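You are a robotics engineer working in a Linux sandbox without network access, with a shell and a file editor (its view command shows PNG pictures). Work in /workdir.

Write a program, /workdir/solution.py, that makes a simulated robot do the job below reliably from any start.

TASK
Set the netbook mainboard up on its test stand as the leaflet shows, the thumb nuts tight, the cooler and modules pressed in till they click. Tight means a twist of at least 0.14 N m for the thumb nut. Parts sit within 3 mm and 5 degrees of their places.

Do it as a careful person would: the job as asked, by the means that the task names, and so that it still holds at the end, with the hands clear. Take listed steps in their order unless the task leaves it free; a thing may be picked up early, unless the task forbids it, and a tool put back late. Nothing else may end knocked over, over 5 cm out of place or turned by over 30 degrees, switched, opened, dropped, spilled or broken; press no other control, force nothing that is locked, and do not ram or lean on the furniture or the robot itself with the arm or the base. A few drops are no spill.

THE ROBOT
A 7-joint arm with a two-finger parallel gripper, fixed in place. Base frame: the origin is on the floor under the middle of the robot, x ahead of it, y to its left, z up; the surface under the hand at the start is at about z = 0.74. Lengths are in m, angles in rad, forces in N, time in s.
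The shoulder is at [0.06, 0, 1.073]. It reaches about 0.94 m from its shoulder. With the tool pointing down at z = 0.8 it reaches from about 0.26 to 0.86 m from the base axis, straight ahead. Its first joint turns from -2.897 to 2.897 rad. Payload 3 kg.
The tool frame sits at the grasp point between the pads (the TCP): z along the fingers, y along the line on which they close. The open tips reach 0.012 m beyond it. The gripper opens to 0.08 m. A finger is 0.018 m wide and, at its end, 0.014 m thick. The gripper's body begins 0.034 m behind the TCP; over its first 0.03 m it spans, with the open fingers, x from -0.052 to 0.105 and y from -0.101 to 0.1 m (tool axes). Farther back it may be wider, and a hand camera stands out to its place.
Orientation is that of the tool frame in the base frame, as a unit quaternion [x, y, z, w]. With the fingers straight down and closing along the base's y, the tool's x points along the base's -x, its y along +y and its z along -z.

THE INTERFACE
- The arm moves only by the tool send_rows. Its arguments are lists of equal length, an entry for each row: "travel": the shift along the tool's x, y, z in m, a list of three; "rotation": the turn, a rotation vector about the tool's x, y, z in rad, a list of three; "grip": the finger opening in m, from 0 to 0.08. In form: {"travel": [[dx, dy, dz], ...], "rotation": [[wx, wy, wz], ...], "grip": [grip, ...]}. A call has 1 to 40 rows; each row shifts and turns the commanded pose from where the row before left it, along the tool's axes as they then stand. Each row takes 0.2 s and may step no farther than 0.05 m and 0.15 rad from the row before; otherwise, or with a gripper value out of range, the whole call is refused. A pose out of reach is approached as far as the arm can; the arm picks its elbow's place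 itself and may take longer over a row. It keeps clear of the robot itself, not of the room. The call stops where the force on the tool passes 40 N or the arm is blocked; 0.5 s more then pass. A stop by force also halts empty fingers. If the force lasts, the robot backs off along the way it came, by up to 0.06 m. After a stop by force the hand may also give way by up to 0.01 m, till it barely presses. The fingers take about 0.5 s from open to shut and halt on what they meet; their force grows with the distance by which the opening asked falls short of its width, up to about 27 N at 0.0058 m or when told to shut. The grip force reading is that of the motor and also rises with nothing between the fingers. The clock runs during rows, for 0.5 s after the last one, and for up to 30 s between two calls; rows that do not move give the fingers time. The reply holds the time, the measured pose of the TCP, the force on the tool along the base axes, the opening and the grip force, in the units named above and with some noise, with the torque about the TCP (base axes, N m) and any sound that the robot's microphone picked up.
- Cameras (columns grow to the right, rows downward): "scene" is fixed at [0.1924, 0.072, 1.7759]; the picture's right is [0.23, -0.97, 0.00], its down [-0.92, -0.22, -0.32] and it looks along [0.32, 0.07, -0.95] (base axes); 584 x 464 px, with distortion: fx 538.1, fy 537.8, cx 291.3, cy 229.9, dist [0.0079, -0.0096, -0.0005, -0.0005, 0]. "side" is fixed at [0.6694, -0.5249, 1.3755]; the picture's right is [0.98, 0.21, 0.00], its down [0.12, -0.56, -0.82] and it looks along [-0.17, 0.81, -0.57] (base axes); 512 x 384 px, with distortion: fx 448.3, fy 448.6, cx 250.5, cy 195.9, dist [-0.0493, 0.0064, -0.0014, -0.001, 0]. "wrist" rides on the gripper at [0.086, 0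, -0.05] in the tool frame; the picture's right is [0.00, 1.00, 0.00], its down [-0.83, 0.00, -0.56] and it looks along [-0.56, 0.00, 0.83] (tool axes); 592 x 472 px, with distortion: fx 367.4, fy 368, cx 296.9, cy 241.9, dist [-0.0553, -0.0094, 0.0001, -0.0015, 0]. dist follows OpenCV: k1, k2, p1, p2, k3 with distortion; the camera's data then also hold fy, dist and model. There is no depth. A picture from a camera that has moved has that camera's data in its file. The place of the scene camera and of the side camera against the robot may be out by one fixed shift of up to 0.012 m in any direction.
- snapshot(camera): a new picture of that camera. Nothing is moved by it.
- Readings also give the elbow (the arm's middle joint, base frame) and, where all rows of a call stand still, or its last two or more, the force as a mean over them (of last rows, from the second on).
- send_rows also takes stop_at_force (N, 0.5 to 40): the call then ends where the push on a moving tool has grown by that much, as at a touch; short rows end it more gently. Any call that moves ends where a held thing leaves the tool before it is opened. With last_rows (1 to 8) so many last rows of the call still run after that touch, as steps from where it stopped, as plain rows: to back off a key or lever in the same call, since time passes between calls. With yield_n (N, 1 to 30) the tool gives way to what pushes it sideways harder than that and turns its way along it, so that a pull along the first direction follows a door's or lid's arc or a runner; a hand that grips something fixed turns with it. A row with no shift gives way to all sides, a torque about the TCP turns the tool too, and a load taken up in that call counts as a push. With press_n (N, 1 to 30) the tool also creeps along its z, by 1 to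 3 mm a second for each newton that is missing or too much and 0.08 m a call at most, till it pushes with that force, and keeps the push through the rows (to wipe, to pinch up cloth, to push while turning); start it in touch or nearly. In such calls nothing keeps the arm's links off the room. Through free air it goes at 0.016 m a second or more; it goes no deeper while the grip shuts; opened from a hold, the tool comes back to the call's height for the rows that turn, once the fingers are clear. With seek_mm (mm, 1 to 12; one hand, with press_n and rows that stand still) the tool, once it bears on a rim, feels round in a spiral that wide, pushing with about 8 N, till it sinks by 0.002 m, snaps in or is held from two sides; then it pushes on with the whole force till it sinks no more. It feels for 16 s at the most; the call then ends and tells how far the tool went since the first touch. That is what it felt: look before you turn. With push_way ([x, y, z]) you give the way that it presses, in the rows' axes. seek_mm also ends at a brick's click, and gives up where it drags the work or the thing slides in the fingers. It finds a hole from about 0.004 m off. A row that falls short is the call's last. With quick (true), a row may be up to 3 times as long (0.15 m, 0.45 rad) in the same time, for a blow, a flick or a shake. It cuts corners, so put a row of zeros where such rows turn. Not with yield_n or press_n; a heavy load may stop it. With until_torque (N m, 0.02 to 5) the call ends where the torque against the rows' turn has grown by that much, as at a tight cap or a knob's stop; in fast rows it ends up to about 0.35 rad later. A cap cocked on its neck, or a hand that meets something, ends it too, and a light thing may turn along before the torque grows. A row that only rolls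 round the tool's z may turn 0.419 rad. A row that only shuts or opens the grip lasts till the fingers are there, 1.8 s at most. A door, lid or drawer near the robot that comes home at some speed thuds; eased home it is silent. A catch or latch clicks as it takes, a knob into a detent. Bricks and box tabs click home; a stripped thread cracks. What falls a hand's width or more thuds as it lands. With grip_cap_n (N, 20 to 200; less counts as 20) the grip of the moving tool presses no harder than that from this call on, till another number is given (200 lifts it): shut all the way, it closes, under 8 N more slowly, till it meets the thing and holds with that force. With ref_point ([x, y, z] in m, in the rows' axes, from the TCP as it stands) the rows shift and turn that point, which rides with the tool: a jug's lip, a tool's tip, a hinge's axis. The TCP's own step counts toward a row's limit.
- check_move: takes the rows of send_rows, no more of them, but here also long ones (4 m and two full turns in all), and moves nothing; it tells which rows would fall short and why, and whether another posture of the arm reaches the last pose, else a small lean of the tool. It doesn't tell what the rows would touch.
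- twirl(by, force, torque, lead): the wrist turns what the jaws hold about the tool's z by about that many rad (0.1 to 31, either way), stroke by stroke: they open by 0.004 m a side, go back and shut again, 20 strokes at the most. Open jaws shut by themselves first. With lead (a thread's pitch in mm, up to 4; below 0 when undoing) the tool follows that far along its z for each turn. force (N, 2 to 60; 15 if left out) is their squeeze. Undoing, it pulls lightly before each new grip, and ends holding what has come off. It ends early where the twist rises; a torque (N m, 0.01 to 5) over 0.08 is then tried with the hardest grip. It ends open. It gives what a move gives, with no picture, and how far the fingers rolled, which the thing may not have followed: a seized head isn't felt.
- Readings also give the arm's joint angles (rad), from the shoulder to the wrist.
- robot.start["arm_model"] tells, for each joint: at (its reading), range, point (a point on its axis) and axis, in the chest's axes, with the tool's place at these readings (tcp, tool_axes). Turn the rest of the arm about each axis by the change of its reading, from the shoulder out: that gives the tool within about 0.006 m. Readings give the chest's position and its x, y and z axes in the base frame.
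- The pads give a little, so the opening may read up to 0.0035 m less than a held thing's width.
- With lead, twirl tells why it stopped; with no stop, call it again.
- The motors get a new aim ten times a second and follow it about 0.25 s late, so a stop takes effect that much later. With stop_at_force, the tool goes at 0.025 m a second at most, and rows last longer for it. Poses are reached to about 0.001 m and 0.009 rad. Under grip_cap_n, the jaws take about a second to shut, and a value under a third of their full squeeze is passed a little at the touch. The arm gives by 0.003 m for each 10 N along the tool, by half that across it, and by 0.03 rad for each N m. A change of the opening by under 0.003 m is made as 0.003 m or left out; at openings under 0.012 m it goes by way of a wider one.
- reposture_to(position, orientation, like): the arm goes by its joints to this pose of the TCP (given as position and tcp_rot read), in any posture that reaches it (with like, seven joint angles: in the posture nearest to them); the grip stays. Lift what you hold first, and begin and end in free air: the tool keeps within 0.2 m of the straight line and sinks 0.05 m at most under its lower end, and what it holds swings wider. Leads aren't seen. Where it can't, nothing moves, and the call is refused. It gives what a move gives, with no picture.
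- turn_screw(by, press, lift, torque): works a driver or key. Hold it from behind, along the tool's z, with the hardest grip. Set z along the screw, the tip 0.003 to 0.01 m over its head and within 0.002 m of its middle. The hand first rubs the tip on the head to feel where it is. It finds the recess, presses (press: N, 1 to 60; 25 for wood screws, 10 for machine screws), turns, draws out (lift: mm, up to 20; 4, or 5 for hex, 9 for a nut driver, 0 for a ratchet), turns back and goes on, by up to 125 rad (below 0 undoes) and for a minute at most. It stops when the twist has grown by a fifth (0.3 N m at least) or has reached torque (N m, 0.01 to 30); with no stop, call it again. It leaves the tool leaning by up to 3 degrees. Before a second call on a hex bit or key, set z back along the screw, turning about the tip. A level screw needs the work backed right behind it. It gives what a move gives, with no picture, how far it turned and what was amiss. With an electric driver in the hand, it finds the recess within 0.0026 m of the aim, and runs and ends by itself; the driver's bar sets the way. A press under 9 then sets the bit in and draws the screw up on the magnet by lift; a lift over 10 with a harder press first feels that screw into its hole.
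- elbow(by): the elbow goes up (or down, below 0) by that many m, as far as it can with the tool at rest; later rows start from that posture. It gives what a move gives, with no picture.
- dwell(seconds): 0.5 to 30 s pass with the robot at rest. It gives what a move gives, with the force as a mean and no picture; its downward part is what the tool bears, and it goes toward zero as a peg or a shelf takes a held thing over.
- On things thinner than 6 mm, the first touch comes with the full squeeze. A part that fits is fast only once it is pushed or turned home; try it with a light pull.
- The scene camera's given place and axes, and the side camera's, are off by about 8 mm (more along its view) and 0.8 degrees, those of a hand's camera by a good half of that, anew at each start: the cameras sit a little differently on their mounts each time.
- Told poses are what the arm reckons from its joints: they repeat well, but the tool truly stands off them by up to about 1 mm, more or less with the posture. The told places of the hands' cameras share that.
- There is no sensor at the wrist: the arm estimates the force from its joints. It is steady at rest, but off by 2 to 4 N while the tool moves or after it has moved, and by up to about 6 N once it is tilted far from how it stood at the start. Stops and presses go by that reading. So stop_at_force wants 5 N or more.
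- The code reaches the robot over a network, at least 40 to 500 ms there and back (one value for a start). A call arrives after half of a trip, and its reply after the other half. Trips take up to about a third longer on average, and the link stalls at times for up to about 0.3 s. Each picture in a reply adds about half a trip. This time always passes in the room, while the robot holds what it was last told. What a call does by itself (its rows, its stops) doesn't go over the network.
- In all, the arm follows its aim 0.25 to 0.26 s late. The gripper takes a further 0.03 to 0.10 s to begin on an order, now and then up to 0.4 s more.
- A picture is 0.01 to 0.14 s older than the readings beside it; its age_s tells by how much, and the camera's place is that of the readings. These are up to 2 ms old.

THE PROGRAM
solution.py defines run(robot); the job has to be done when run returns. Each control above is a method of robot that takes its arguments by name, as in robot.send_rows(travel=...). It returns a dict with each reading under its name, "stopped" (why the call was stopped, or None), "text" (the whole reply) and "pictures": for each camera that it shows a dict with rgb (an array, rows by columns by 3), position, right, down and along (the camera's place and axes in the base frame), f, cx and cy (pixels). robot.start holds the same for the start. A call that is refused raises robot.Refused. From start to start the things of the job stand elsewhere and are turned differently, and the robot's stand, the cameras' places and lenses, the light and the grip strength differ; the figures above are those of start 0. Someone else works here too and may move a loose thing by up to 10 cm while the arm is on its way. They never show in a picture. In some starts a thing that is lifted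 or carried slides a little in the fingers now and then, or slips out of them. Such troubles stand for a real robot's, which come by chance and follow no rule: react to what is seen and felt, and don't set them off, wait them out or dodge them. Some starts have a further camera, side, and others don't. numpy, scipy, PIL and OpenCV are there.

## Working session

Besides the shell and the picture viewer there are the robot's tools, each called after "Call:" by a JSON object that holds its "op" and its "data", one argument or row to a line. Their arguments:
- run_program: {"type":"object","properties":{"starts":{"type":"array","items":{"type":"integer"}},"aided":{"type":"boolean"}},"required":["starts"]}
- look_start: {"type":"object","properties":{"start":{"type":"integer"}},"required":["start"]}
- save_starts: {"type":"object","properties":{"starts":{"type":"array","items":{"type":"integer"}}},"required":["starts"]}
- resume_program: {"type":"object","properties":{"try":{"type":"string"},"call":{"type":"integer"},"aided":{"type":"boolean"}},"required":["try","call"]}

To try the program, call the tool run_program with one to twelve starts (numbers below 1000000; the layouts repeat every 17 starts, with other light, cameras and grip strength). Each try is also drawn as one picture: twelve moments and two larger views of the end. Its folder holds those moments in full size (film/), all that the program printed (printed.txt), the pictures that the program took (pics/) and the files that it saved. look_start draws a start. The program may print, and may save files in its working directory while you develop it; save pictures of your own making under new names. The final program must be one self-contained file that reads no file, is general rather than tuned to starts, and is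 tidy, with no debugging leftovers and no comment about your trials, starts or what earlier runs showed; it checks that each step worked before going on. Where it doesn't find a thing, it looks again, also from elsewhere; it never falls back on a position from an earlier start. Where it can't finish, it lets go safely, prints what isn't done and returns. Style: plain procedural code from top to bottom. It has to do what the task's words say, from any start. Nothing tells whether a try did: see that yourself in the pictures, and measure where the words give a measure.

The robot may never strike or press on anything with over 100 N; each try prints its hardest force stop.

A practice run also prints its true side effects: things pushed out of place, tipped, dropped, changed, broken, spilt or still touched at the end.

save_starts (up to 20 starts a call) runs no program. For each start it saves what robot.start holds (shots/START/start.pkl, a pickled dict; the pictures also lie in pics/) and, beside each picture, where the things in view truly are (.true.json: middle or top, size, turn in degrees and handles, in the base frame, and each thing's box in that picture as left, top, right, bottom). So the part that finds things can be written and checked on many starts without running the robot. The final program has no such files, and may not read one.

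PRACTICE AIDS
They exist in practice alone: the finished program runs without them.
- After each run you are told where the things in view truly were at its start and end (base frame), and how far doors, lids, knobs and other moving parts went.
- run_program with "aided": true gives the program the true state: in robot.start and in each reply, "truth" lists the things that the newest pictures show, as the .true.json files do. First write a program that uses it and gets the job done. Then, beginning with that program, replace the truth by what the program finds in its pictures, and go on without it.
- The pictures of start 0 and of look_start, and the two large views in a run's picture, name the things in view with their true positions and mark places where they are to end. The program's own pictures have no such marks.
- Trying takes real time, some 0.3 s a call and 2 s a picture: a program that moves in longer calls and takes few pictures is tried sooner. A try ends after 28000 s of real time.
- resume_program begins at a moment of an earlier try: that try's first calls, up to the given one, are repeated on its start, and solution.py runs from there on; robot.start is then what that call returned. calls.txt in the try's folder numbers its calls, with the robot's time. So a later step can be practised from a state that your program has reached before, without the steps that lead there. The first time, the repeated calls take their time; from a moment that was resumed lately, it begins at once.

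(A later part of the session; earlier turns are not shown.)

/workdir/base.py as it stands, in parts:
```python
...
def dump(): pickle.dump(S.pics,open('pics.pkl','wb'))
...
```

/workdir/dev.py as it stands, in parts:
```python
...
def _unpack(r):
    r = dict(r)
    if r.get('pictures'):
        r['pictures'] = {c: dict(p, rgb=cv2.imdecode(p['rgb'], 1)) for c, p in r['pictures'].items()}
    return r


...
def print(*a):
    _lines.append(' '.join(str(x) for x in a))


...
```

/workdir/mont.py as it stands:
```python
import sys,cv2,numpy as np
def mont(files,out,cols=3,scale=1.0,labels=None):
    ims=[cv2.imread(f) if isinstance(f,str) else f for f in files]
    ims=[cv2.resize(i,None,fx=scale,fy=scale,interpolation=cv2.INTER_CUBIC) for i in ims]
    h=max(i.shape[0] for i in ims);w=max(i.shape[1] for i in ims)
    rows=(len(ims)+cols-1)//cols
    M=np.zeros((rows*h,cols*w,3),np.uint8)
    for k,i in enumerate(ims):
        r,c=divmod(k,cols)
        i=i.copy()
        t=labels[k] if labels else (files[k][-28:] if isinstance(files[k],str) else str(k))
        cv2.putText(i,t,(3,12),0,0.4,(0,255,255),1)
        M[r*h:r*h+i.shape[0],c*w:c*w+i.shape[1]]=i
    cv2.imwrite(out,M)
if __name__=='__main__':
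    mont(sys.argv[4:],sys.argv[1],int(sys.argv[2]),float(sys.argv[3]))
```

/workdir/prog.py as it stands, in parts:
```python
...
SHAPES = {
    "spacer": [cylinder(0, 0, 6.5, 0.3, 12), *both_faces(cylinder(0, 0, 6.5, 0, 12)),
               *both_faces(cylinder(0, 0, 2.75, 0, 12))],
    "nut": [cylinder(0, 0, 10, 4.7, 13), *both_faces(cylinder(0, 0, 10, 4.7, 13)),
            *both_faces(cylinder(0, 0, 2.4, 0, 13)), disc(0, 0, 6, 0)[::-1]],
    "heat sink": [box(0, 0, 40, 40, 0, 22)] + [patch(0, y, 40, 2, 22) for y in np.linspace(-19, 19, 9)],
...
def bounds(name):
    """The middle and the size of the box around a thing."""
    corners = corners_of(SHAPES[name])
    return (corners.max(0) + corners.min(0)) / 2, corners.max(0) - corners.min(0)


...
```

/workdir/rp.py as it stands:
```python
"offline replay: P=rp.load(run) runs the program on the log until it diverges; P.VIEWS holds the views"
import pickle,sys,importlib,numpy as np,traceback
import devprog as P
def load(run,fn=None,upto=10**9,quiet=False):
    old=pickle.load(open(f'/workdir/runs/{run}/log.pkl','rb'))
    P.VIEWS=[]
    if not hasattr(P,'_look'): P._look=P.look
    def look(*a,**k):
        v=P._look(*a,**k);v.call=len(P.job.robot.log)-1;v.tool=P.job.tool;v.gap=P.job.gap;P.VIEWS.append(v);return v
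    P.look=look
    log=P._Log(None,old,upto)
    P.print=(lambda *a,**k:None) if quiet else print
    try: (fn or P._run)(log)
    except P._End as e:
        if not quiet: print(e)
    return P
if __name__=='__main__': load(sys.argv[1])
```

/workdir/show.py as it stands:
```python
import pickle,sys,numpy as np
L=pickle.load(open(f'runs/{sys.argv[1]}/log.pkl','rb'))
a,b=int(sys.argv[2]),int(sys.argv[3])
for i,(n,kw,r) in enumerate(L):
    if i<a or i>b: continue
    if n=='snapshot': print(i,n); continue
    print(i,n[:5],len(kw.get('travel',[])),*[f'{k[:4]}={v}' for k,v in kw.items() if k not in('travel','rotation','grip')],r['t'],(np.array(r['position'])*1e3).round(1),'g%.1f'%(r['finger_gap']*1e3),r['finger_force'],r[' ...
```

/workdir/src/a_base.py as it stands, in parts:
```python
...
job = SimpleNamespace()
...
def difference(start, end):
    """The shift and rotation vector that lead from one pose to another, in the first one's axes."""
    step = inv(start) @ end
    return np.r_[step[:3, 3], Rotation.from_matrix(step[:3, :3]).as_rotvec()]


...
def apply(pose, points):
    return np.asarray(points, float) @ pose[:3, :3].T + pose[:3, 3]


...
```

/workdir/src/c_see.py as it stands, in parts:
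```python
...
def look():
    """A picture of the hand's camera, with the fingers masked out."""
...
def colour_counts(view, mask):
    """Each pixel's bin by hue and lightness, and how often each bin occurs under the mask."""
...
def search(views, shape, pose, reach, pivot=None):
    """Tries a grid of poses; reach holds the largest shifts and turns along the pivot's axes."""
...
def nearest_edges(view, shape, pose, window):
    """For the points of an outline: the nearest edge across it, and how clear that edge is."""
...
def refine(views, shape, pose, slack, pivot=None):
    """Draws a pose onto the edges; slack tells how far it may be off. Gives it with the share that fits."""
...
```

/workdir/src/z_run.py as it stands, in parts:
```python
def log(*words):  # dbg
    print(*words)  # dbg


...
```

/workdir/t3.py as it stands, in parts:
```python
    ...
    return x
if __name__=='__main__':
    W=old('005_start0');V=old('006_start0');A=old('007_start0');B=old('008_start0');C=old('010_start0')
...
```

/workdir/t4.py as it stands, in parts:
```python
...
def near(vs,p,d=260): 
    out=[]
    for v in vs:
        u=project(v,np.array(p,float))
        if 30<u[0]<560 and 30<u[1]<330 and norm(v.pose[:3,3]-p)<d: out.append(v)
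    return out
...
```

Call:
{"op": "run_program", "data": {
  "starts": [19,32,40],
  "aided": true
}}

```text
start 19: the program ran to its end; ended at 1820 s after 657 calls; force stops 0; side effects: none; picture: runs/024_start19/film.png
truly, at the start (base frame, m): nylon spacer middle [0.579, 0.645, 0.746], turned -56.0 degrees; nylon spacer middle [0.333, 0.305, 0.746], turned 55.0 degrees; nylon spacer middle [0.528, 0.133, 0.746], turned 63.0 degrees; nylon spacer middle [0.494, 0.582, 0.746], turned -89.0 degrees; netbook mainboard middle [0.406, 0.405, 0.769], turned -14.0 degrees; thumb nut middle [0.471, 0.267, 0.746], turned 169.0 degrees; thumb nut middle [0.687, 0.412, 0.746], turned -81.0 degrees; thumb nut middle [0.672, 0.081, 0.746], turned -98.0 degrees; thumb nut middle [0.567, 0.224, 0.746], turned 135.0 degrees; copper heat sink middle [0.709, 0.027, 0.751], turned -93.0 degrees; clip-on fan middle [0.608, 0.137, 0.747], turned 76.0 degrees; memory module middle [0.808, 0.233, 0.759], turned -134.0 degrees; memory module middle [0.783, 0.207, 0.759], turned -134.0 degrees; drive card middle [0.738, 0.198, 0.765], turned -44.0 degrees; radio card middle [0.776, 0.163, 0.759], turned -44.0 degrees; fault code display middle [0.714, 0.172, 0.761], turned -44.0 degrees
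truly, at the end (base frame, m): nylon spacer middle [0.522, 0.36, 0.754], turned -162.0 degrees; nylon spacer middle [0.615, 0.267, 0.754], turned 41.0 degrees; nylon spacer middle [0.673, 0.326, 0.754], turned 34.0 degrees; nylon spacer middle [0.581, 0.42, 0.754], turned -101.0 degrees; netbook mainboard middle [0.598, 0.343, 0.766], turned -45.0 degrees; thumb nut middle [0.581, 0.419, 0.768], turned -148.0 degrees; thumb nut middle [0.674, 0.326, 0.768], turned -150.0 degrees; thumb nut middle [0.521, 0.36, 0.768], turned -74.0 degrees; thumb nut middle [0.614, 0.267, 0.768], turned 161.0 degrees; copper heat sink middle [0.709, 0.027, 0.751], turned -93.0 degrees; clip-on fan middle [0.608, 0.137, 0.747], turned 76.0 degrees; memory module middle [0.808, 0.233, 0.759], turned -134.0 degrees; memory module middle [0.783, 0.207, 0.759], turned -134.0 degrees; drive card middle [0.738, 0.198, 0.765], turned -44.0 degrees; radio card middle [0.776, 0.163, 0.759], turned -44.0 degrees; fault code display middle [0.714, 0.172, 0.761], turned -44.0 degrees
Trying again: the nut slipped out of the fingers.
Trying again: the nut slipped out of the fingers.
Trying again: the nut slipped out of the fingers.
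Trying again: the nut slipped out of the fingers.
Trying again: the nut slipped out of the fingers.
Not finished: the nut would not go on
Not finished: the nut would not go on

start 32: the program ran to its end; ended at 3729 s after 2353 calls; force stops 2, the hardest at 51 N; side effects: none; picture: runs/024_start32/film.png
truly, at the start (base frame, m): nylon spacer middle [0.418, 0.109, 0.746], turned -49.0 degrees; nylon spacer middle [0.358, 0.087, 0.746], turned -84.0 degrees; nylon spacer middle [0.491, 0.085, 0.746], turned -167.0 degrees; nylon spacer middle [0.447, 0.167, 0.746], turned -65.0 degrees; netbook mainboard middle [0.543, 0.198, 0.769], turned -90.0 degrees; thumb nut middle [0.295, -0.273, 0.746], turned -142.0 degrees; thumb nut middle [0.391, -0.048, 0.746], turned 40.0 degrees; thumb nut middle [0.287, -0.004, 0.746], turned 50.0 degrees; thumb nut middle [0.319, -0.051, 0.746], turned -151.0 degrees; copper heat sink middle [0.506, -0.327, 0.751], turned -126.0 degrees; clip-on fan middle [0.367, -0.331, 0.747], turned 83.0 degrees; memory module middle [0.532, -0.192, 0.759], turned -177.0 degrees; memory module middle [0.496, -0.194, 0.759], turned -177.0 degrees; drive card middle [0.457, -0.171, 0.765], turned -87.0 degrees; radio card middle [0.46, -0.222, 0.759], turned -87.0 degrees; fault code display middle [0.421, -0.173, 0.761], turned -87.0 degrees
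truly, at the end (base frame, m): nylon spacer middle [0.557, 0.037, 0.754], turned -63.0 degrees; nylon spacer middle [0.473, -0.095, 0.754], turned -100.0 degrees; nylon spacer middle [0.557, -0.096, 0.754], turned -121.0 degrees; nylon spacer middle [0.473, 0.037, 0.754], turned -131.0 degrees; netbook mainboard middle [0.515, -0.029, 0.766], turned -90.0 degrees; thumb nut middle [0.473, 0.036, 0.768], turned -94.0 degrees; thumb nut middle [0.557, -0.096, 0.768], turned 152.0 degrees; thumb nut middle [0.473, -0.096, 0.768], turned 73.0 degrees; thumb nut middle [0.557, 0.036, 0.768], turned -84.0 degrees; copper heat sink middle [0.515, -0.005, 0.775], turned 90.0 degrees; clip-on fan middle [0.515, -0.005, 0.788], turned 90.0 degrees; memory module middle [0.527, -0.064, 0.777], turned -90.0 degrees; memory module middle [0.527, -0.043, 0.777], turned -90.0 degrees; drive card middle [0.557, -0.005, 0.783], turned -90.0 degrees; radio card middle [0.471, -0.005, 0.777], turned -90.0 degrees; fault code display middle [0.47, -0.053, 0.779], turned -90.0 degrees
The boot stick did not go home.
The boot stick did not go home.
The boot stick did not go home.
The boot stick did not go home.
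The boot stick did not go home.
Not finished: the boot stick would not go on
Not finished: the boot stick would not go on

start 40: the program ran to its end; ended at 668 s after 324 calls; force stops 0; side effects: none; picture: runs/024_start40/film.png
truly, at the start (base frame, m): nylon spacer middle [0.296, 0.358, 0.746], turned -163.0 degrees; nylon spacer middle [0.464, 0.672, 0.746], turned 107.0 degrees; nylon spacer middle [0.363, 0.326, 0.746], turned 105.0 degrees; nylon spacer middle [0.647, 0.426, 0.746], turned 147.0 degrees; netbook mainboard middle [0.386, 0.514, 0.769], turned -73.0 degrees; thumb nut middle [0.883, 0.312, 0.746], turned -30.0 degrees; thumb nut middle [0.821, 0.232, 0.746], turned 127.0 degrees; thumb nut middle [0.452, 0.31, 0.746], turned -123.0 degrees; thumb nut middle [0.62, 0.058, 0.746], turned 119.0 degrees; copper heat sink middle [0.665, 0.014, 0.751], turned -158.0 degrees; clip-on fan middle [0.512, 0.233, 0.747], turned -99.0 degrees; memory module middle [0.74, 0.24, 0.759], turned -128.0 degrees; memory module middle [0.718, 0.212, 0.759], turned -128.0 degrees; drive card middle [0.674, 0.199, 0.765], turned -38.0 degrees; radio card middle [0.715, 0.167, 0.759], turned -38.0 degrees; fault code display middle [0.652, 0.171, 0.761], turned -38.0 degrees
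truly, at the end (base frame, m): nylon spacer middle [0.58, 0.302, 0.754], turned -177.0 degrees; nylon spacer middle [0.486, 0.395, 0.754], turned 92.0 degrees; nylon spacer middle [0.545, 0.455, 0.754], turned 105.0 degrees; nylon spacer middle [0.638, 0.361, 0.754], turned 151.0 degrees; netbook mainboard middle [0.453, 0.489, 0.763], turned -69.0 degrees; thumb nut middle [0.883, 0.312, 0.746], turned -30.0 degrees; thumb nut middle [0.821, 0.232, 0.746], turned 127.0 degrees; thumb nut middle [0.452, 0.31, 0.746], turned -123.0 degrees; thumb nut middle [0.62, 0.058, 0.746], turned 119.0 degrees; copper heat sink middle [0.665, 0.014, 0.751], turned -158.0 degrees; clip-on fan middle [0.512, 0.233, 0.747], turned -99.0 degrees; memory module middle [0.74, 0.24, 0.759], turned -128.0 degrees; memory module middle [0.718, 0.212, 0.759], turned -128.0 degrees; drive card middle [0.674, 0.199, 0.765], turned -38.0 degrees; radio card middle [0.715, 0.167, 0.759], turned -38.0 degrees; fault code display middle [0.652, 0.171, 0.761], turned -38.0 degrees
Trying again: there is no room to grasp the board.
Trying again: there is no room to grasp the board.
Trying again: there is no room to grasp the board.
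Trying again: there is no room to grasp the board.
Trying again: there is no room to grasp the board.
Not finished: the board would not go on
Not finished: the board would not go on
```

```bash
cd /workdir
echo "== 19"; grep -v twists runs/024_start19/out.txt | tail -n +55 | cut -c1-190 | tail -75 | head -60
```

```text
== 19
Trying again: the nut slipped out of the fingers.
  at call 494 [519.4 360.5 790.8]
    place [520.1 360.4 781.6] 0.59
    place [586.1 428.4 769. ] 0.12
    place [466.1 372.4 763.6] 0.11
    place [520.1 360.4 781.6] 0.55
    fit [521.1 360.4 768.2] lean 0 fit 0.51 sil 0.73 [(139, 0), (138, 1), (138, 1), (138, 0), (104, 179), (103, 179), (103, 179), (103, 179)]
nut t 1477 call 516
  sight nut [-0.7  0.1  0.7 -0.  -0.   0. ] fit 0.52
  grasp tilt 0.0 spin -0.68 open 32 direct True q [0.983, 0.496, -0.314, 2.08, 0.253, 0.599, 0.51]
  close [ 0.4 -0.1 -0.6 -0.   0.   0.4] fit 0.50
  gap 18.6 17.3 [-0.7  0.   0.3]
Trying again: the nut slipped out of the fingers.
  at call 524 [520.2 361.2 791. ]
    place [520.9 361.1 781.6] 0.58
    place [470.9 375.1 768.6] 0.12
    place [578.9 429.1 778.3] 0.11
    place [520.9 361.1 781.6] 0.55
    fit [520.9 360.3 768.2] lean 1 fit 0.51 sil 0.72 [(137, 1), (137, 1), (136, 1), (136, 1), (104, 178), (103, 178), (103, 178), (103, 178)]
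nut t 1542 call 544
  sight nut [ 0.1 -0.5  0.9  0.  -0.   0. ] fit 0.49
  grasp tilt 0.0 spin -0.70 open 32 direct True q [0.958, 0.501, -0.297, 2.068, 0.279, 0.625, 0.501]
  close [-0.3  0.5 -0.9  0.  -0.  -0.3] fit 0.44
  gap 18.6 17.3 [-0.   0.   0.5]
Trying again: the nut slipped out of the fingers.
  at call 550 [520.7 359.9 790.5]
    place [520.5 360.  781.6] 0.58
    place [476.5 408.  763.6] 0.12
    place [468.5 374.  763.6] 0.12
    place [520.5 360.  781.6] 0.55
    fit [521.  360.4 767.9] lean 1 fit 0.49 sil 0.72 [(130, 1), (130, 1), (129, 1), (129, 1), (98, 177), (97, 177), (97, 177), (97, 176)]
nut t 1605 call 570
  sight nut [-0.6  0.5  1.3  0.   0.   0. ] fit 0.52
  grasp tilt 0.0 spin -0.58 open 26 direct True q [0.695, 0.478, -0.033, 2.073, 0.045, 0.606, 0.541]
  close [ 0.4 -0.2 -0.8 -0.  -0.  -0. ] fit 0.47
  gap 18.9 17.3 [-0.   0.   0.1]
Trying again: the nut slipped out of the fingers.
  at call 578 [520.7 360.6 790.5]
    place [520.6 360.6 781.6] 0.59
    place [474.6 408.6 763.6] 0.13
    place [578.6 428.6 778.3] 0.12
    place [520.6 360.6 781.6] 0.55
    fit [521.  360.5 768.1] lean 1 fit 0.50 sil 0.73 [(134, 1), (133, 1), (133, 1), (133, 1), (102, 177), (102, 177), (102, 177), (101, 177)]
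nut t 1668 call 596
  sight nut [ 0.1  0.4  0.8 -0.  -0.  -0. ] fit 0.54
  grasp tilt 0.0 spin -0.68 open 32 direct True q [0.949, 0.483, -0.281, 2.103, 0.267, 0.562, 0.494]
  close [-0.2 -0.6 -0.9  0.  -0.   0. ] fit 0.49
  gap 18.6 17.5 [-0.7  0.   0.7]
Trying again: the nut slipped out of the fingers.
  at call 602 [521.2 360.1 790.8]
    place [520.  360.3 781.6] 0.58
    place [580.  428.3 778.3] 0.13
    place [468.  372.3 763.6] 0.12
    place [520.  360.3 781.6] 0.55
    fit [521.1 360.3 768. ] lean 1 fit 0.52 sil 0.74 [(141, 1), (139, 1), (139, 1), (139, 1), (106, 177), (105, 178), (105, 178), (104, 178)]
nut t 1732 call 622
  sight nut [ 0.9 -0.5  0.7 -0.   0.   0. ] fit 0.53
  grasp tilt 0.0 spin -0.68 open 32 direct True q [0.951, 0.487, -0.286, 2.096, 0.269, 0.578, 0.499]
  close [0.2 0.1 0.1 0.  0.  0.2] fit 0.50
  gap 18.6 17.2 [ 0.8  0.  -0. ]
```

```bash
cd /workdir && echo "== 40"; tail -n +50 runs/024_start40/out.txt | cut -c1-190 | head -28; echo "== 32"; grep -v twists runs/024_start32/out.txt | sed -n '/^heat sink t/,$p' | grep -v 'grasp\|gap' | cut -c1-170 | head -62
```

```text
== 40
  grasp tilt 0.0 spin -0.68 open 48 direct True q [0.949, 0.501, 0.031, 2.04, -0.024, 0.599, 0.695]
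  close [-0.2 -0.2 -0.1  0.   0.   0. ] fit 0.51
  gap 41.4 16.7 [-0.   0.  -0.3]
Trying again: the board slipped out of the fingers.
  at call 139 [466.5 442.7 795.3]
    place [454.4 479.6 746.5] 0.59
    place [552.4 385.6 749.5] 0.09
    place [348.4 347.6 741.5] 0.0
    place [454.4 481.6 741.5] 0.55
    fit [452.1 488.4 757.8] lean 17 fit 0.43 sil 0.71 [(617, 17), (503, 167), (342, 167), (128, 14)]
board t 260 call 157
Trying again: there is no room to grasp the board.
    place [454.1 482.4 741.5] 0.59
    place [550.1 386.4 749.5] 0.09
    place [374.1 592.4 741.5] 0.02
    place [454.1 484.4 741.5] 0.55
    fit [452.8 488.5 762. ] lean 13 fit 0.52 sil 0.70 [(841, 13), (519, 13), (380, 171), (135, 166)]
board t 311 call 178
Trying again: there is no room to grasp the board.
    place [454.8 480.5 746.5] 0.59
    place [550.8 384.5 749.5] 0.09
    place [380.8 594.5 741.5] 0.02
    place [454.8 482.5 741.5] 0.55
    fit [452.9 488.5 761.8] lean 13 fit 0.52 sil 0.72 [(826, 13), (507, 13), (407, 171), (186, 169)]
board t 360 call 197
Trying again: there is no room to grasp the board.
    place [454.9 480.5 746.5] 0.59
    place [548.9 382.5 749.5] 0.09
== 32
heat sink t 2368 call 1204
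  sight heat sink [0.6 5.7 1.  0.  0.  0.3] fit 0.71
  sight heat sink [-0.3 -9.4 -0.2  0.   0.   0.2] fit 0.68
  sight heat sink [ 0.4  9.4  0.4  0.   0.  -0.2] fit 0.71
  close [ 0.4  0.5  0.7  0.   0.  -0.1] fit 0.60
  hold near [-0.4  0.1 -0.1 -0.1  1.   0.6] 0.56 far [-5.4 -0.3  0.7 -0.5 13.7 -0.6] 0.66 call 1224
  lower err [ 0.3 -0.4] end [ 0.1 -0.4  4.6] F [-1.7, 0.5, 0.4] True
  hold near [ 1.3 -0.2 -0.5 -0.1  0.5 -0.1] 0.68 far [-6.7  0.1 -2.3  0.  10.  -0.1] 0.99 call 1232
  hold near [-0.1  0.  -0.   0.1  0.  -0.2] 1.01 far [-6.1  0.2  2.6  0.1  0.  -0.2] 1.05 call 1237
  hold near [-0.2 -0.   0.1 -0.   0.   0. ] 0.96 far [-6.7  0.3  3.9 -0.   0.5  0.1] 1.00 call 1243
  hold near [-0.3 -0.   0.  -0.   0.   0. ] 0.96 far [-6.6  0.2  3.8 -0.   0.5 -0. ] 1.00 call 1247
  hold near [-0.1 -0.   0.2 -0.  -0.   0.1] 0.94 far [-5.6  0.2  6.1  0.  -0.1 -0.1] 0.83 call 1251
The heat sink did not go home.
heat sink t 2433 call 1252
  hold near [-0.2  0.  -0.1  0.1  0.1 -0.1] 0.95 far [-5.6  0.1  3.2  0.   0.5 -0.1] 1.02 call 1255
  hold near [ 0.1 -0.   0.4 -0.1  0.   0.2] 0.94 far [-5.  -0.  -8.9 -0.   7.   0. ] 0.55 call 1261
  hold near [-0.   0.  -0.1  0.1  0.  -0.1] 0.92 far [-4.   0.   5.   0.1 -0.   0. ] 0.83 call 1265
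  hold near [-0.1 -0.   0.3 -0.1  0.5  0.2] 0.98 far [-7.8  0.3  6.3 -0.1 -0.1  0. ] 0.82 call 1269
  hold near [-0.1 -0.  -0.2  0.   0.1 -0. ] 0.46 far [-6.7  0.5  3.5 -0.  -0.  -0. ] 1.01 call 1273
  hold near [-0.   0.2  0.2 -0.  -0.1 -0. ] 1.00 far [-7.6  0.2  3.6 -0.  -0.1 -0. ] 1.01 call 1277
The heat sink did not go home.
  set down tilt 0.42 [ 551.8 -327.6  766.6] 9.0 [-3.1, -0.1, 4.1]
heat sink t 2478 call 1285
  sight heat sink [ 1.7  9.6  0.5 -0.   0.  -0.9] fit 0.45
  sight heat sink [ 0.5  5.9  0.2  0.  -0.  -0. ] fit 0.51
  sight heat sink [-0.5 -6.3  0.5  0.  -0.  -0.1] fit 0.51
  close [-0.2  0.1  0.1  0.  -0.  -0. ] fit 0.43
  hold near [-0.5  0.1  0.4  0.3 -0.6 -0.4] 0.43 far [-7.   0.3  7.6  0.3 15.7 -0.4] 0.66 call 1305
  lower err [0.2 0.2] end [ 0.3 -0.3  5.1] F [-2.5, 2.0, -1.5] True
  hold near [ 0.  -0.1 -0.1 -0.1 -0.2 -0. ] 0.70 far [-8.8  0.3  5.2  0.1 14.7 -0. ] 0.96 call 1313
  lower err [0.1 0.3] end [0.2 0.  4. ] F [-2.9, 0.8, 1.1] True
  hold near [-0.  -0.1  0.1  0.   0.1  0.1] 1.00 far [-1.3 -0.1  0.8 -0.   0.1  0.1] 0.99 call 1321
  lower err [-0.7  0.1] end [-0.9 -0.1  4.3] F [-4.4, 1.2, 1.0] True
  hold near [ 0.  -0.1  0.2  0.  -0.   0.1] 0.98 far [-6.7 -0.1  1.9 -0.  -1.1  0.2] 0.96 call 1329
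  lower err [ 0.5 -0.2] end [ 1.3 -0.4  4.6] F [0.3, 1.4, 1.1] True
  hold near [-0.  -0.2 -0.3  0.1 -0.   0. ] 0.98 far [-0.1 -0.2 -1.5 -0.  -0.6  0.1] 0.97 call 1337
  lower err [ 0.6 -0.4] end [ 0.1 -0.4  5.1] F [-2.9, -0.1, 2.7] True
  hold near [-0.3  0.5  0.3 -0.1  0.5  0.1] 0.96 far [-4.9 -0.1  0.7 -0.  -0.6  0.2] 0.97 call 1345
The heat sink did not go home.
heat sink t 2551 call 1346
  hold near [ 0.4 -0.1 -0.3 -0.1  0.2  0.1] 0.43 far [-2.9 -0.2  1.6 -0.  -0.5  0.2] 0.93 call 1349
  hold near [ 0.6  0.3 -0.1 -0.   0.5 -0.2] 0.93 far [-0.1 -0.3 -0.7  0.  -0.   0.1] 0.94 call 1355
  hold near [-0.1  0.1  0.3 -0.  -0.  -0. ] 0.91 far [-5.   0.1  2.  -0.1 -0.6  0.1] 0.94 call 1362
  hold near [ 1.  -0.4 -1.  -0.   0.6  0.1] 0.44 far [-4.8  0.4  1.4 -0.1 -3.2 -0.3] 0.78 call 1369
  hold near [-0.1  0.   0.1  0.  -0.   0. ] 0.79 far [-6.   0.2  1.9 -0.1  1.7  0. ] 0.97 call 1376
  hold near [-0.2  0.1 -0.2 -0.1 -0.1  0. ] 0.95 far [-2.7  0.   1.1 -0.1 -0.1  0. ] 0.96 call 1383
The heat sink did not go home.
  set down tilt 0.51 [400.1 254.3 772.5] 6.9 [-0.4, -0.5, -1.4]
heat sink t 2614 call 1391
  sight heat sink [-1.8 14.9 -5.8  0.  -0.  -0.4] fit 0.64
  sight heat sink [ 1.  -8.7 -0.6  0.  -0.   0.1] fit 0.63
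  sight heat sink [ 0.1 -0.1  0.  -0.   0.  -0.1] fit 0.66
  close [-0.3  0.3 -0.4  0.  -0.   0. ] fit 0.55
  hold near [-0.9  0.1  0.3  0.2  0.5  0.4] 0.53 far [-6.6  0.5 -1.1  0.  16.7  0.2] 0.75 call 1411
  hold near [ 2.1  0.6 -1.1  0.1  0.6  0.1] 0.72 far [-6.9  0.1  1.7 -0.1  7.8  0.1] 0.97 call 1418
  hold near [-0.1  0.1  0.3 -0.   0.4  0.1] 1.01 far [-4.2 -0.3 -0.2 -0.1 -0.9  0.2] 1.00 call 1425
  hold near [-0.1  0.3 -0.1  0.2  0.1 -0.3] 1.01 far [-4.5 -0.2 -0.5  0.2 -1.2 -0.2] 1.00 call 1432
  hold near [-0.  -0.1 -0.2  0.   0.  -0.1] 0.45 far [-7.   0.2  1.3 -0.  -0.2  0. ] 0.43 call 1436
  hold near [ 0.2  0.1  0.1 -0.1  0.1  0.2] 0.45 far [-8.2  0.1  2.4 -0.1  0.   0.2] 0.41 call 1443
The heat sink did not go home.
heat sink t 2682 call 1444
  hold near [ 0.2 -0.5  0.3 -0.  -0.1 -0. ] 1.01 far [-6.2  0.   0.8 -0.  -0.9  0.1] 0.42 call 1447
```

```bash
cd /workdir && python3 show.py 024_start32 1204 1224 | grep snap | tr '\n' ' '; grep -n -B12 -m1 'did not go home' runs/024_start19/out.txt | cut -c1-200; grep -A16 -m1 '^boot stick t' runs/024_start32/out.txt | cut -c1-170;  python3 show.py 024_start32 0 2400 | grep -i 'passed\|over 40\|blocked' | cut -c1-170
```

```text
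1207 snapshot 1211 snapshot 1215 snapshot 1218 snapshot 1224 snapshot 10-  nut [  63. -100.   -8.] 168.0 match 0.93 fit 0.46
11-  spacer [-160. -209.   -8.] 90.0 match 0.86 fit 0.56
12-  spacer [ 100. -192.   -8.] 90.0 match 0.82 fit 0.55
13-  spacer [-242.  101.   -8.] 90.0 match 0.74 fit 0.51
14-  spacer [-227.  205.   -8.] 90.0 match 0.60 fit 0.47
15-spacer t 75 call 51
16-  sight spacer [-0.4  0.1  0.1  0.   0.  -0. ] fit 0.53
17-  grasp tilt 0.0 spin 0.24 open 24 direct True q [0.696, 0.295, -0.387, 2.436, 0.257, 0.442, -0.429]
18-  close [-0.1  0.2  0.2  0.   0.   0.2] fit 0.53
19-  gap 12.0 20.6 [-0.5  0.  -0.4]
20-  hold near [-0.1  0.  -0.4  0.1  0.3  0. ] 0.43 far [-6.9 -0.  -8.2  0.1 20.9 -0.1] 0.59 call 61
21-  seek [ 0.5  0.6 18.8] stopped in row 2: it sank and bears again, or is held from two sides; the commanded pose is now the measured one [-0.5, 2.1, -1.2]
22:The spacer did not go home.
boot stick t 3252 call 1905
  sight boot stick [-0.   0.2  0.4  0.   0.   0.1] fit 0.52
  grasp tilt 0.0 spin 0.61 open 28 direct True q [1.808, -0.195, -2.436, 2.66, -0.3, 0.304, -0.417]
  gap 17.0 18.1 [-0.1  0.  -0.3]
  hold near [ 0.1 -0.3 -1.   0.2  0.  -0.1] 0.36 far [ 1.  -0.4 -1.7  0.2 -0.2 -0.1] 0.37 call 1917
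  lower err [0.3 0.8] end [0.1 0.3 6.1] F [-3.9, 0.1, 0.3] True
  hold near [ 0.2 -0.  -0.6 -0.   0.3  0.1] 0.36 far [ 0.8 -0.1 -2.4 -0.1  4.8  0. ] 0.40 call 1925
  lower err [ 0.1 -0.1] end [ 0.   0.4 11.5] F [-3.2, 1.3, 0.9] True
  hold near [ 0.7 -0.  -0.2  0.   1.1 -0.1] 0.36 far [ 1.6 -0.2 -1.1 -0.1  1.3 -0.2] 0.36 call 1933
  lower err [-0.3  0.1] end [-0.3  0.2 12.3] F [-1.5, 1.2, 2.1] True
  hold near [ 0.1 -0.  -0.3  0.1 -0.3  0.1] 0.41 far [ 1.4 -0.2 -1.2 -0.1 -1.2  0.1] 0.42 call 1941
  lower err [0.4 0.1] end [ 0.2  0.2 11.6] F [-1.7, -0.3, 1.8] True
  hold near [ 0.2 -0.1 -0.5 -0.   1.4 -0. ] 0.36 far [ 0.  -0.1 -0.9  0.   2.6 -0. ] 0.37 call 1949
  lower err [0. 0.] end [-0.1  0.  12.9] F [-1.4, 0.5, -0.9] True
  hold near [-0.   0.2 -0.1  0.  -1.5  0. ] 0.38 far [ 1.2  0.1 -0.5 -0.2 -3.3 -0. ] 0.37 call 1957
The boot stick did not go home.
boot stick t 3314 call 1958
279 twirl 0 by=22.627 forc=15 torq=0.2 lead=0.8 657.1 [557.6 -95.  779.7] g30.7 0.2 [-1.3, 0.4, -0.1]  the force on the tool passed its limit at 51 N (the readings 
1049 twirl 0 by=31.0 forc=15 torq=0.2 lead=0.8 2093.6 [472.6  37.6 781. ] g30.7 0.1 [-1.3, 0.5, 1.2]  the force on the tool passed its limit at 40 N (the readings 
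```

```bash
cd /workdir && python3 - <<'E'
import re,pickle,cv2,numpy as np
from mont import mont
t=open('runs/024_start32/out.txt').read().split('\n');seen={};name=None
for l in t:
    m=re.match(r'([a-z ]+) t \d+ call',l)
    if m:name=m[1]
    m=re.match(r'  hold near.*call (\d+)',l)
    if m and name not in seen: seen[name]=int(m[1])
L=pickle.load(open('runs/024_start32/log.pkl','rb'))
ims=[];lab=[]
for n,c in list(seen.items())+[('sight',1211),('sight',1215)]:
    im=cv2.imdecode(L[c][2]['pictures']['wrist']['rgb'],1)[...,::-1]
    im=im[150:430,130:470] if n!='sight' else im[60:340,130:470]
    ims.append((255*(im/255)**.7).astype(np.uint8));lab.append(f'{n} {c}')
mont(ims,'tmp/a.png',4,1,lab)
E
python3 show.py 024_start32 275 283 | cut -c1-200; grep -v twists runs/024_start19/out.txt | grep -n -B14 -m1 'nut did not' | cut -c1-200
```

```text
275 send_ 8 stop=7 535.3 [557.4 -93.8 785.5] g19.2 17.3 [-0.1, -0.9, 1.7]  stopped in row 5: the force on the tool changed by as much a 
276 twirl 0 by=31.0 forc=15 torq=0.2 lead=0.8 595.2 [557.2 -94.5 781.6] g31.2 0.1 [-2.4, -1.4, -0.5]   
277 send_ 1 596.4 [557.2 -94.4 781.6] g24.0 0.0 [-2.3, -1.5, -0.5]   
278 send_ 24 599.0 [556.8 -94.8 782.5] g24.0 0.0 [-0.1, -0.6, -0.6]   
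279 twirl 0 by=22.627 forc=15 torq=0.2 lead=0.8 657.1 [557.6 -95.  779.7] g30.7 0.2 [-1.3, 0.4, -0.1]  the force on the tool passed its limit at 51 N (the readings 
280 send_ 1 658.3 [557.5 -94.7 779.9] g23.8 0.0 [-2.2, 0.3, 0.1]   
281 send_ 23 659.9 [558.5 -94.4 781.2] g23.8 0.0 [-1.5, -0.9, -0.3]   
282 send_ 1 660.8 [558.6 -94.8 781.1] g19.0 26.3 [-2.3, -0.8, -0.3]   
283 send_ 1 661.8 [558.6 -94.8 781.1] g19.0 25.8 [-2.5, -0.4, -0.7]   
100-  twist 0.24
101-  seated [ 0.1  1.2  1.2 -0.6  0.  -0. ] fit 0.54
102-nut t 990 call 349
103-  sight nut [ 0.5 -0.2  0.1  0.   0.  -0. ] fit 0.45
104-  grasp tilt 0.0 spin -0.45 open 32 direct True q [0.164, 0.546, -0.031, 1.957, 0.031, 0.642, 0.429]
105-  close [ 0.3 -0.   0.3  0.   0.   0.5] fit 0.45
106-  gap 18.9 18.0 [ 0.2  0.  -0.2]
107-  hold near [ 0.2  0.4 -0.4 -0.1  0.2  0.1] 0.39 far [ 2.   0.3 -1.9 -0.   3.1  0. ] 0.42 call 357
108-  lower err [-0.1 -0. ] end [-0.3  0.1  4.9] F [-0.4, 2.4, -0.5] True
109-  twirl [ 0.4  0.3 20.5] 20.6 29.7 None None
110-  twirl [-0.7 -0.2 18.9] 36.0 50.4 None None
111-  twirl [ 0.2 -0.9 19.1] 37.5 31.2 the twist at the wrist rose to the torque asked for None
112-  twist 0.17
113-  seated [-1.   2.   1.3 -0.5 -0.1 -0. ] fit 0.55
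114:The nut did not go home.
```

View /workdir/tmp/a.png

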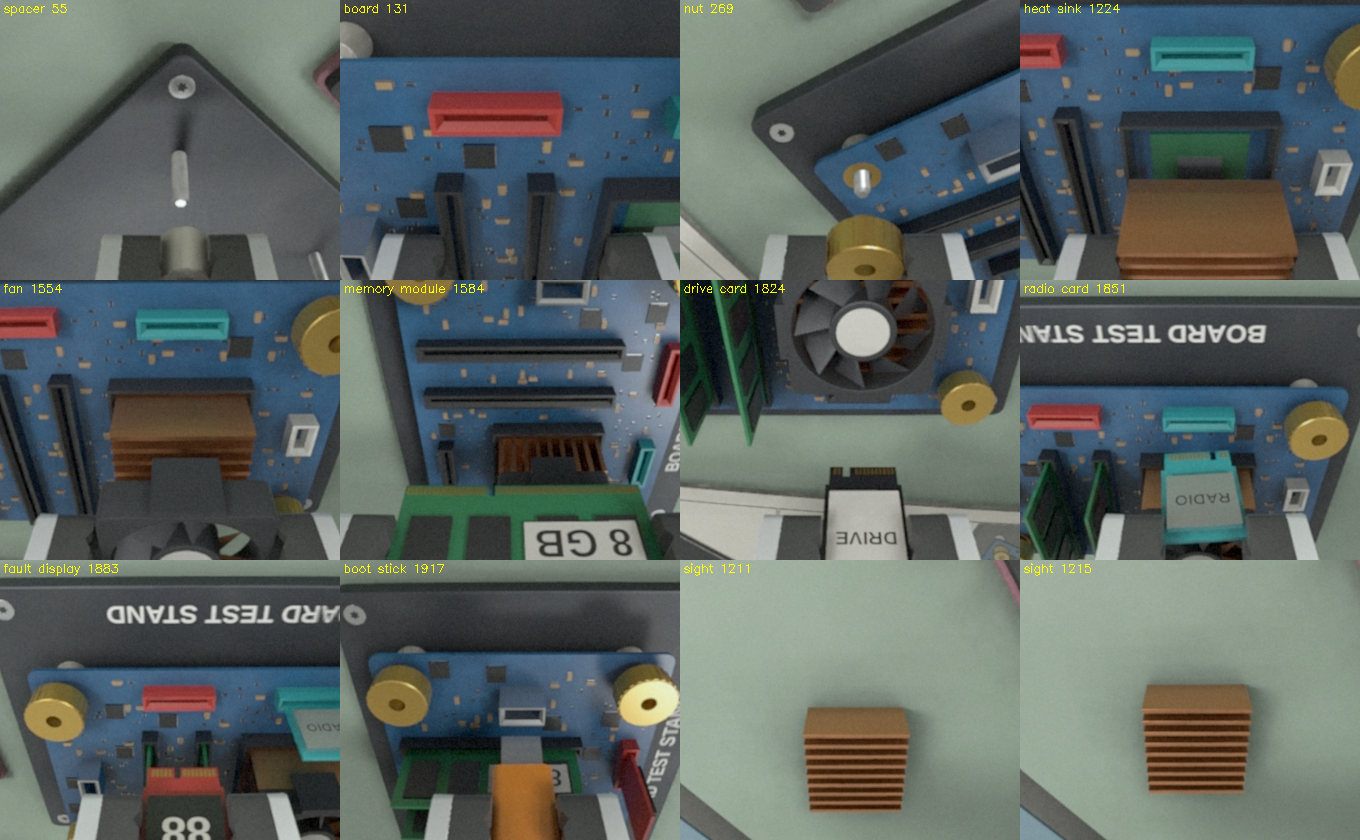

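```bash
cd /workdir && cat > t8.py <<'E'
import rp,pickle,numpy as np,devprog as P,builtins
H=[];S=[]
P.checkpoint=lambda:None
mh,sg,th=P.measure_hold,P.sight,P.take_hold
fresh=[False]
def take(*a): th(*a);fresh[0]=True
def hook():
    e=P.job.tool@P.job.hold;n=P.job.held.name;mh();v=P.VIEWS[-1]
    if fresh[0]: H.append(dict(run=run,name=n,call=v.call,pose=e,tool=v.tool,gap=v.gap,eye=P.job.eye,colours=P.job.colours[n]))
    fresh[0]=False
def sight(t,v):
    if t.slot is None: S.append(dict(run=run,name=t.name,call=v.call,pose=t.pose,tool=v.tool,gap=v.gap,eye=P.job.eye,colours=P.job.colours[t.name]))
    return sg(t,v)
P.measure_hold,P.sight,P.take_hold=hook,sight,take
for run,upto in (('024_start32',1925),('024_start19',380),('024_start40',140)):
    rp.load(run,quiet=True,upto=upto)
    L=pickle.load(open(f'runs/{run}/log.pkl','rb'))
    for d in H+S:
        if d['run']==run: d['reply']=L[d['call']][2];d['truth']=L[d['call']-1][2]['truth']
pickle.dump((H,S),open('tmp/holds2.pkl','wb'))
builtins.print(len(H),len(S))
E
time python3 t8.py
```

```text
33 40
real	2m13.034s
user	1m51.085s
sys	0m6.280s
```

```bash
cd /workdir && cat > t9.py <<'E'
import pickle,builtins,copy,sys
from t3 import *
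pr=builtins.print
H,S=pickle.load(open('tmp/holds2.pkl','rb'))
def view_of(d,held):
    P.job.robot=SimpleNamespace(snapshot=lambda camera:P._unpack(d['reply']));P.job.eye,P.job.tool,P.job.gap,P.job.held=d['eye'],d['tool'],d['gap'],held or None
    v=look();v.tool=d['tool'];return v
def tint(v,d):
    bins,scene=colour_counts(v,1);part=d['colours']/d['colours'].sum()
    sh=(part/(part+scene/scene.sum()+1e-5))[bins].astype(np.float32)
    w=copy.copy(v);w.edges=v.edges*cv2.blur(cv2.dilate(sh,np.ones((7,7))),(3,3))[...,None];return w
def ev(v,sh,p): return (nearest_edges(v,sh,p,1.0)[3]-0.1).sum()
if __name__=='__main__':
  for d in H:
    v0=view_of(d,True);sh=SHAPES[d['name']];e=d['pose'];T=d['tool'];o=''
    t=min(d['truth'],key=lambda t:norm(np.array(t['centre'])*1e3-apply(e,bounds(d['name'])[0])))
    te=inv(T)[:3,:3]@(np.array(t['centre'])*1e3-apply(e,bounds(d['name'])[0]))
    for v in (v0,tint(v0,d)):
        near,nf=refine([v],sh,e,(.5,.3,.5,.005,.01,.01),T)
        far,ff=refine([v],sh,search([v],sh,e,(7,0,9,0,.3,0),T),(2,.3,2,.005,.05,.01),T)
        D=lambda p:(difference(T,p@inv(e)@T)*[1,1,1,57,57,57])[[0,2,4]]
        o+=' | %s %3.0f far %s %3.0f'%(D(near),ev(v,sh,near),D(far),ev(v,sh,far))
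    pr(d['run'][-2:],d['call'],d['name'][:6],te[[0,2]],t['tilt'],o.replace('  ',' '))
E
python3 t9.py
```

```text
32 55 spacer [0.3 0.1] 1  | [-0.2 0.1 0.4] 25 far [-0.6 0.2 0.9] 25 | [-0.2 0.1 0.4] 22 far [-0.6 0.2 0.9] 23
32 74 spacer [ 0.3 -0.3] 0  | [ 0.1 -0.1 0.6] 34 far [ 0.5 -0.3 1.4] 35 | [ 0.1 -0.1 0.6] 32 far [ 0.5 -0.3 1.4] 33
32 93 spacer [ 0.1 -1. ] 0  | [ 0.3 -1.2 -0.1] 38 far [ 0.8 -1.7 1.5] 40 | [ 0.3 -1.2 -0.1] 37 far [ 0.8 -1.7 1.5] 38
32 112 spacer [-0.7 -0.2] 0  | [ 0.2 -0.4 0.1] 42 far [ 0.5 -0.5 0.3] 42 | [ 0.2 -0.4 0.1] 39 far [ 0.5 -0.5 0.3] 39
32 131 board [ 0.8 -0.8] 0  | [0.2 0. 0.2] 346 far [0.2 0. 0.2] 346 | [0.2 0. 0.2] 218 far [0.2 0. 0.2] 218
32 269 nut [ 0.6 -0.1] 1  | [ 0.1 -0.2 -0.1] 48 far [ 0.3 -0.3 0. ] 49 | [ 0.1 -0.2 -0.1] 47 far [ 0.2 -0.3 0. ] 47
32 584 nut [1.  0.1] 1  | [-0.2 -0.1 -0.1] 47 far [-0.2 -0.1 -0.1] 47 | [-0.2 -0.1 -0.1] 45 far [-0.2 -0.1 -0.1] 45
32 698 nut [ 0.7 -0.3] 0  | [ 0.4 -0.3 -0.8] 60 far [ 0.6 -0.4 -0.8] 60 | [ 0.4 -0.3 -0.8] 57 far [ 0.6 -0.4 -0.8] 57
32 1041 nut [-2.  -0.3] 0  | [ 0.3 -0.2 -0. ] 46 far [ 2.3 -1.6 2.1] 48 | [ 0.3 -0.2 0. ] 44 far [ 2.3 -1.6 2.2] 46
32 1224 heat s [-6.1  1.8] 0  | [-0.4 -0.1 1. ] 434 far [-5.4 0.7 13.7] 622 | [-0.4 -0.1 1. ] 389 far [-6.6 1.3 13.5] 565
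32 1305 heat s [-5.4 11.2] 1  | [-0.5 0.4 -0.6] 303 far [-7.  7.6 15.7] 583 | [-0.5 0.4 -0.4] 246 far [-7.  7.6 15.7] 532
32 1411 heat s [-4.8  2.5] 3  | [-0.9 0.3 0.5] 399 far [-6.6 -1.1 16.7] 714 | [-1.2 0.5 0.5] 364 far [-6.7 -1. 16.7] 661
32 1507 heat s [-5.5 11. ] 0  | [-0.3 0.4 1.3] 348 far [-3.1 9.2 0.3] 685 | [-0.3 0.5 1.6] 276 far [-5.7 8.1 1. ] 548
32 1554 fan [0.1 0.4] 0  | [ 0.1 -0.1 -0.3] 102 far [ 0.1 -0.1 -0.3] 102 | [ 0.1 -0.1 -0.3] 80 far [ 0.1 -0.1 -0.3] 80
32 1584 memory [ 1.3 -1.1] 0  | [ 0.3 -0.9 0.1] 201 far [ 0.7 -1.1 -0. ] 200 | [ 0.3 -0.9 0.1] 162 far [ 0.6 -1.1 -0. ] 162
32 1616 memory [ 1.  -1.2] 3  | [ 0.5 -0.9 -0.9] 184 far [ 1.1 -1.3 -3.1] 200 | [ 0.4 -0.9 -0.8] 145 far [ 1.1 -1.3 -3. ] 159
32 1824 drive  [ 2.  -2.5] 1  | [ 0.5 -1.5 -1. ] 144 far [ 0.6 -1.6 -1.1] 142 | [ 0.4 -1.5 -1. ] 109 far [ 0.7 -1.6 -1.4] 108
32 1851 radio  [ 2.2 10.8] 4  | [ 0.1 -0.5 0.3] 16 far [2.8 9.5 0.8] 62 | [ 0.1 -0.5 0.2]  7 far [2.8 9.5 0.7] 51
32 1883 fault  [ 0.6 -2. ] 2  | [-0.3 -0.4 0.3] 36 far [-0.5 -3.  3.8] 54 | [-0.3 -0.3 0.1] 32 far [-0.6 -2.9 3.9] 51
32 1917 boot s [-24.5  29.6] 0  | [ 0.1 -1.  0. ] 34 far [ 1. -1.7 -0.2] 35 | [ 0. -0.9 -0.2] 16 far [ 0.5 -1.1 -0.9] 17
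19 61 spacer [ 0.2 -0.1] 0  | [-0.1 -0.4 0.3] 29 far [-6.9 -8.2 20.9] 44 | [-0.1 -0.4 0.3] 28 far [-7. -8.1 20.9] 41
19 88 spacer [ 0.6 -0.1] 0  | [0.3 0.2 0.3] 30 far [ 0.6 -0.2 1.3] 30 | [0.3 0.2 0.3] 28 far [ 0.6 -0.1 1.2] 29
19 108 spacer [-0.8 -0.5] 1  | [ 0.2 -0.7 0.2] 28 far [ 0.9 -1.3 2.2] 30 | [ 0.2 -0.7 0.2] 27 far [ 0.9 -1.3 2.2] 29
19 139 spacer [-0.2 -0.3] 0  | [-0.1 -0.4 0.1] 28 far [ 0.4 -0.8 1.6] 29 | [-0.1 -0.4 0.1] 26 far [ 0.4 -0.8 1.6] 26
19 158 board [-0.1 -0.6] 0  | [-0.1 0. -0. ] 326 far [-0.2 0.1 -0.1] 324 | [-0.1 0.1 -0. ] 196 far [-0.2 0.1 -0.1] 195
19 177 nut [-1.1  0.5] 0  | [-0.7 -0.1 -0.2] 50 far [-1.3 0.3 -0.7] 50 | [-0.7 -0.1 -0.2] 48 far [-1.3 0.3 -0.7] 48
19 237 nut [-0.6  0.3] 1  | [-0.3 0.2 -0.2] 43 far [-1.  0.7 -0.8] 45 | [-0.3 0.2 -0.2] 41 far [-1.  0.7 -0.8] 43
19 299 nut [0.1 1. ] 0  | [ 0.7 -0.2 -0.8] 57 far [ 1.3 -0.5 -0.9] 57 | [ 0.7 -0.1 -0.8] 55 far [ 1.3 -0.5 -0.9] 55
19 357 nut [-0.1 -0.5] 0  | [ 0.2 -0.4 0.2] 40 far [ 2. -1.9 3.1] 41 | [ 0.1 -0.4 0.2] 39 far [ 2.3 -2.  3.2] 40
40 59 spacer [-0.1 -1.7] 0  | [-0.3 -0.2 0.4] 38 far [-10.1 -5.5 10.6] 33 | [-0.3 -0.2 0.4] 34 far [-10.  -5.5 10.6] 30
40 79 spacer [ 0.3 -1.2] 0  | [-0.2 -0.5 0.4] 32 far [-6.2 -8.5 10.7] 35 | [-0.2 -0.4 0.3] 30 far [-6.2 -8.5 10.6] 32
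40 98 spacer [-0.7 -0.5] 0  | [-0.1 -0.1 0.3] 39 far [-0.2 -0.2 1.3] 39 | [-0.1 -0.1 0.3] 38 far [-0.2 -0.2 1.3] 38
40 121 spacer [-0. -2.] 0  | [ 0.2 -0.8 0. ] 37 far [ 0.8 -1.2 0.5] 38 | [ 0.2 -0.8 0. ] 36 far [ 0.8 -1.2 0.5] 36
```

```bash
cd /workdir && python3 sl.py 024 | cut -c1-170 | awk 'NR<=14 || /radio|fault|drive|memory/' | head -34; python3 show.py 024_start32 1838 1852 | cut -c1-130
```

```text
024_start19 62 nylon spacer slide [-0.  -0.4  0.2] tilt 20 after [144. 191.  28.] F -0.6
024_start19 64 nylon spacer slide [-0.1 -0.7 -0.8] tilt 9 after [143. 191.  16.] F -1.2
024_start19 69 nylon spacer slide [ 0.1 -0.7 -0.9] tilt 1 after [145. 193.  33.] F 0.8
024_start19 266 thumb nut slide [-1.8  0.5  0.8] tilt 0 after [ 0. -1.  1.] F -1.6
024_start19 305 thumb nut slide [1.7 0.3 1.7] tilt 0 after [47. 44. 28.] F 0.6
024_start19 438 SLIP thumb nut after [-0.  0. 10.] lands [  2.   0. -24.] tilt 0
024_start19 466 SLIP thumb nut after [ 0.  0. 10.] lands [  1.  -0. -24.] tilt 0
024_start19 494 SLIP thumb nut after [-0.  0. 10.] lands [  2.  -0. -23.] tilt 0
024_start19 524 SLIP thumb nut after [ 0.  1. 10.] lands [  1.  -1. -23.] tilt 0
024_start19 550 SLIP thumb nut after [-0. -0. 10.] lands [  0.   0. -22.] tilt 0
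024_start19 578 SLIP thumb nut after [-0.  0. 10.] lands [  0.  -1. -22.] tilt 0
024_start19 602 SLIP thumb nut after [ 1.  0. 10.] lands [ -0.  -0. -23.] tilt 0
024_start19 628 SLIP thumb nut after [0. 1. 9.] lands [  0.  -0. -22.] tilt 0
024_start19 656 SLIP thumb nut after [-0.  0. 10.] lands [  1.  -0. -22.] tilt 0
024_start32 1581 memory module slide [0.5 1.9 0.1] tilt 0 after [ 31. 152.  63.] F 0.5
024_start32 1617 memory module slide [0.9 1.3 0.1] tilt 2 after [ -4. 128.  30.] F 1.6
024_start32 1825 drive card slide [-0.1  0.  -0.2] tilt 0 after [100. 165.  30.] F 1.8
024_start32 1848 radio card slide [-0.1 -0.5 12.3] tilt 3 after [  9. 217.  52.] F 0.2
024_start32 2335 memory module slide [-1.  -1.5 -6.5] tilt 0 after [-1. -0. -7.] F 10.3
1838 snapshot
1839 send_ 10 3168.1 [ 458.3 -220.2  832.2] g34.1 0.1 [-0.9, 1.6, 0.1]   
1840 elbow 0 by=0.3 3169.3 [ 459.  -220.1  832.4] g34.1 0.0 [-2.6, 0.9, -0.2]   
1841 send_ 1 3170.2 [ 460.1 -220.8  833.4] g34.1 0.1 [-1.4, 2.0, 0.8]   
1842 snapshot
1843 send_ 3 3172.1 [ 460.6 -220.9  812.4] g34.1 0.0 [-1.9, 1.9, 1.4]   
1844 send_ 12 stop=8 3175.2 [ 462.8 -220.7  768.4] g34.1 0.1 [-2.0, 2.2, 2.4]   
1845 snapshot
1846 send_ 1 3177.0 [ 462.8 -220.6  768.6] g22.1 18.4 [-2.3, 2.0, 1.5]   
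1847 send_ 6 3179.0 [ 462.7 -220.6  777.9] g22.1 17.7 [-2.2, 0.3, -1.2]   
1848 send_ 18 3183.4 [472.2  -3.4 820.8] g21.1 19.5 [-2.5, 0.3, 0.2]   
1849 elbow 0 by=0.3 3184.7 [472.   -3.3 820.8] g21.1 19.4 [-3.7, 0.5, -0.6]   
1850 send_ 1 3185.6 [472.1  -3.3 819.7] g21.1 19.6 [-2.9, 1.3, 0.8]   
1851 snapshot
1852 send_ 4 stop=8 3187.7 [475.9  -4.7 809.7] g21.1 19.1 [-1.4, 2.1, 1.9]   
```

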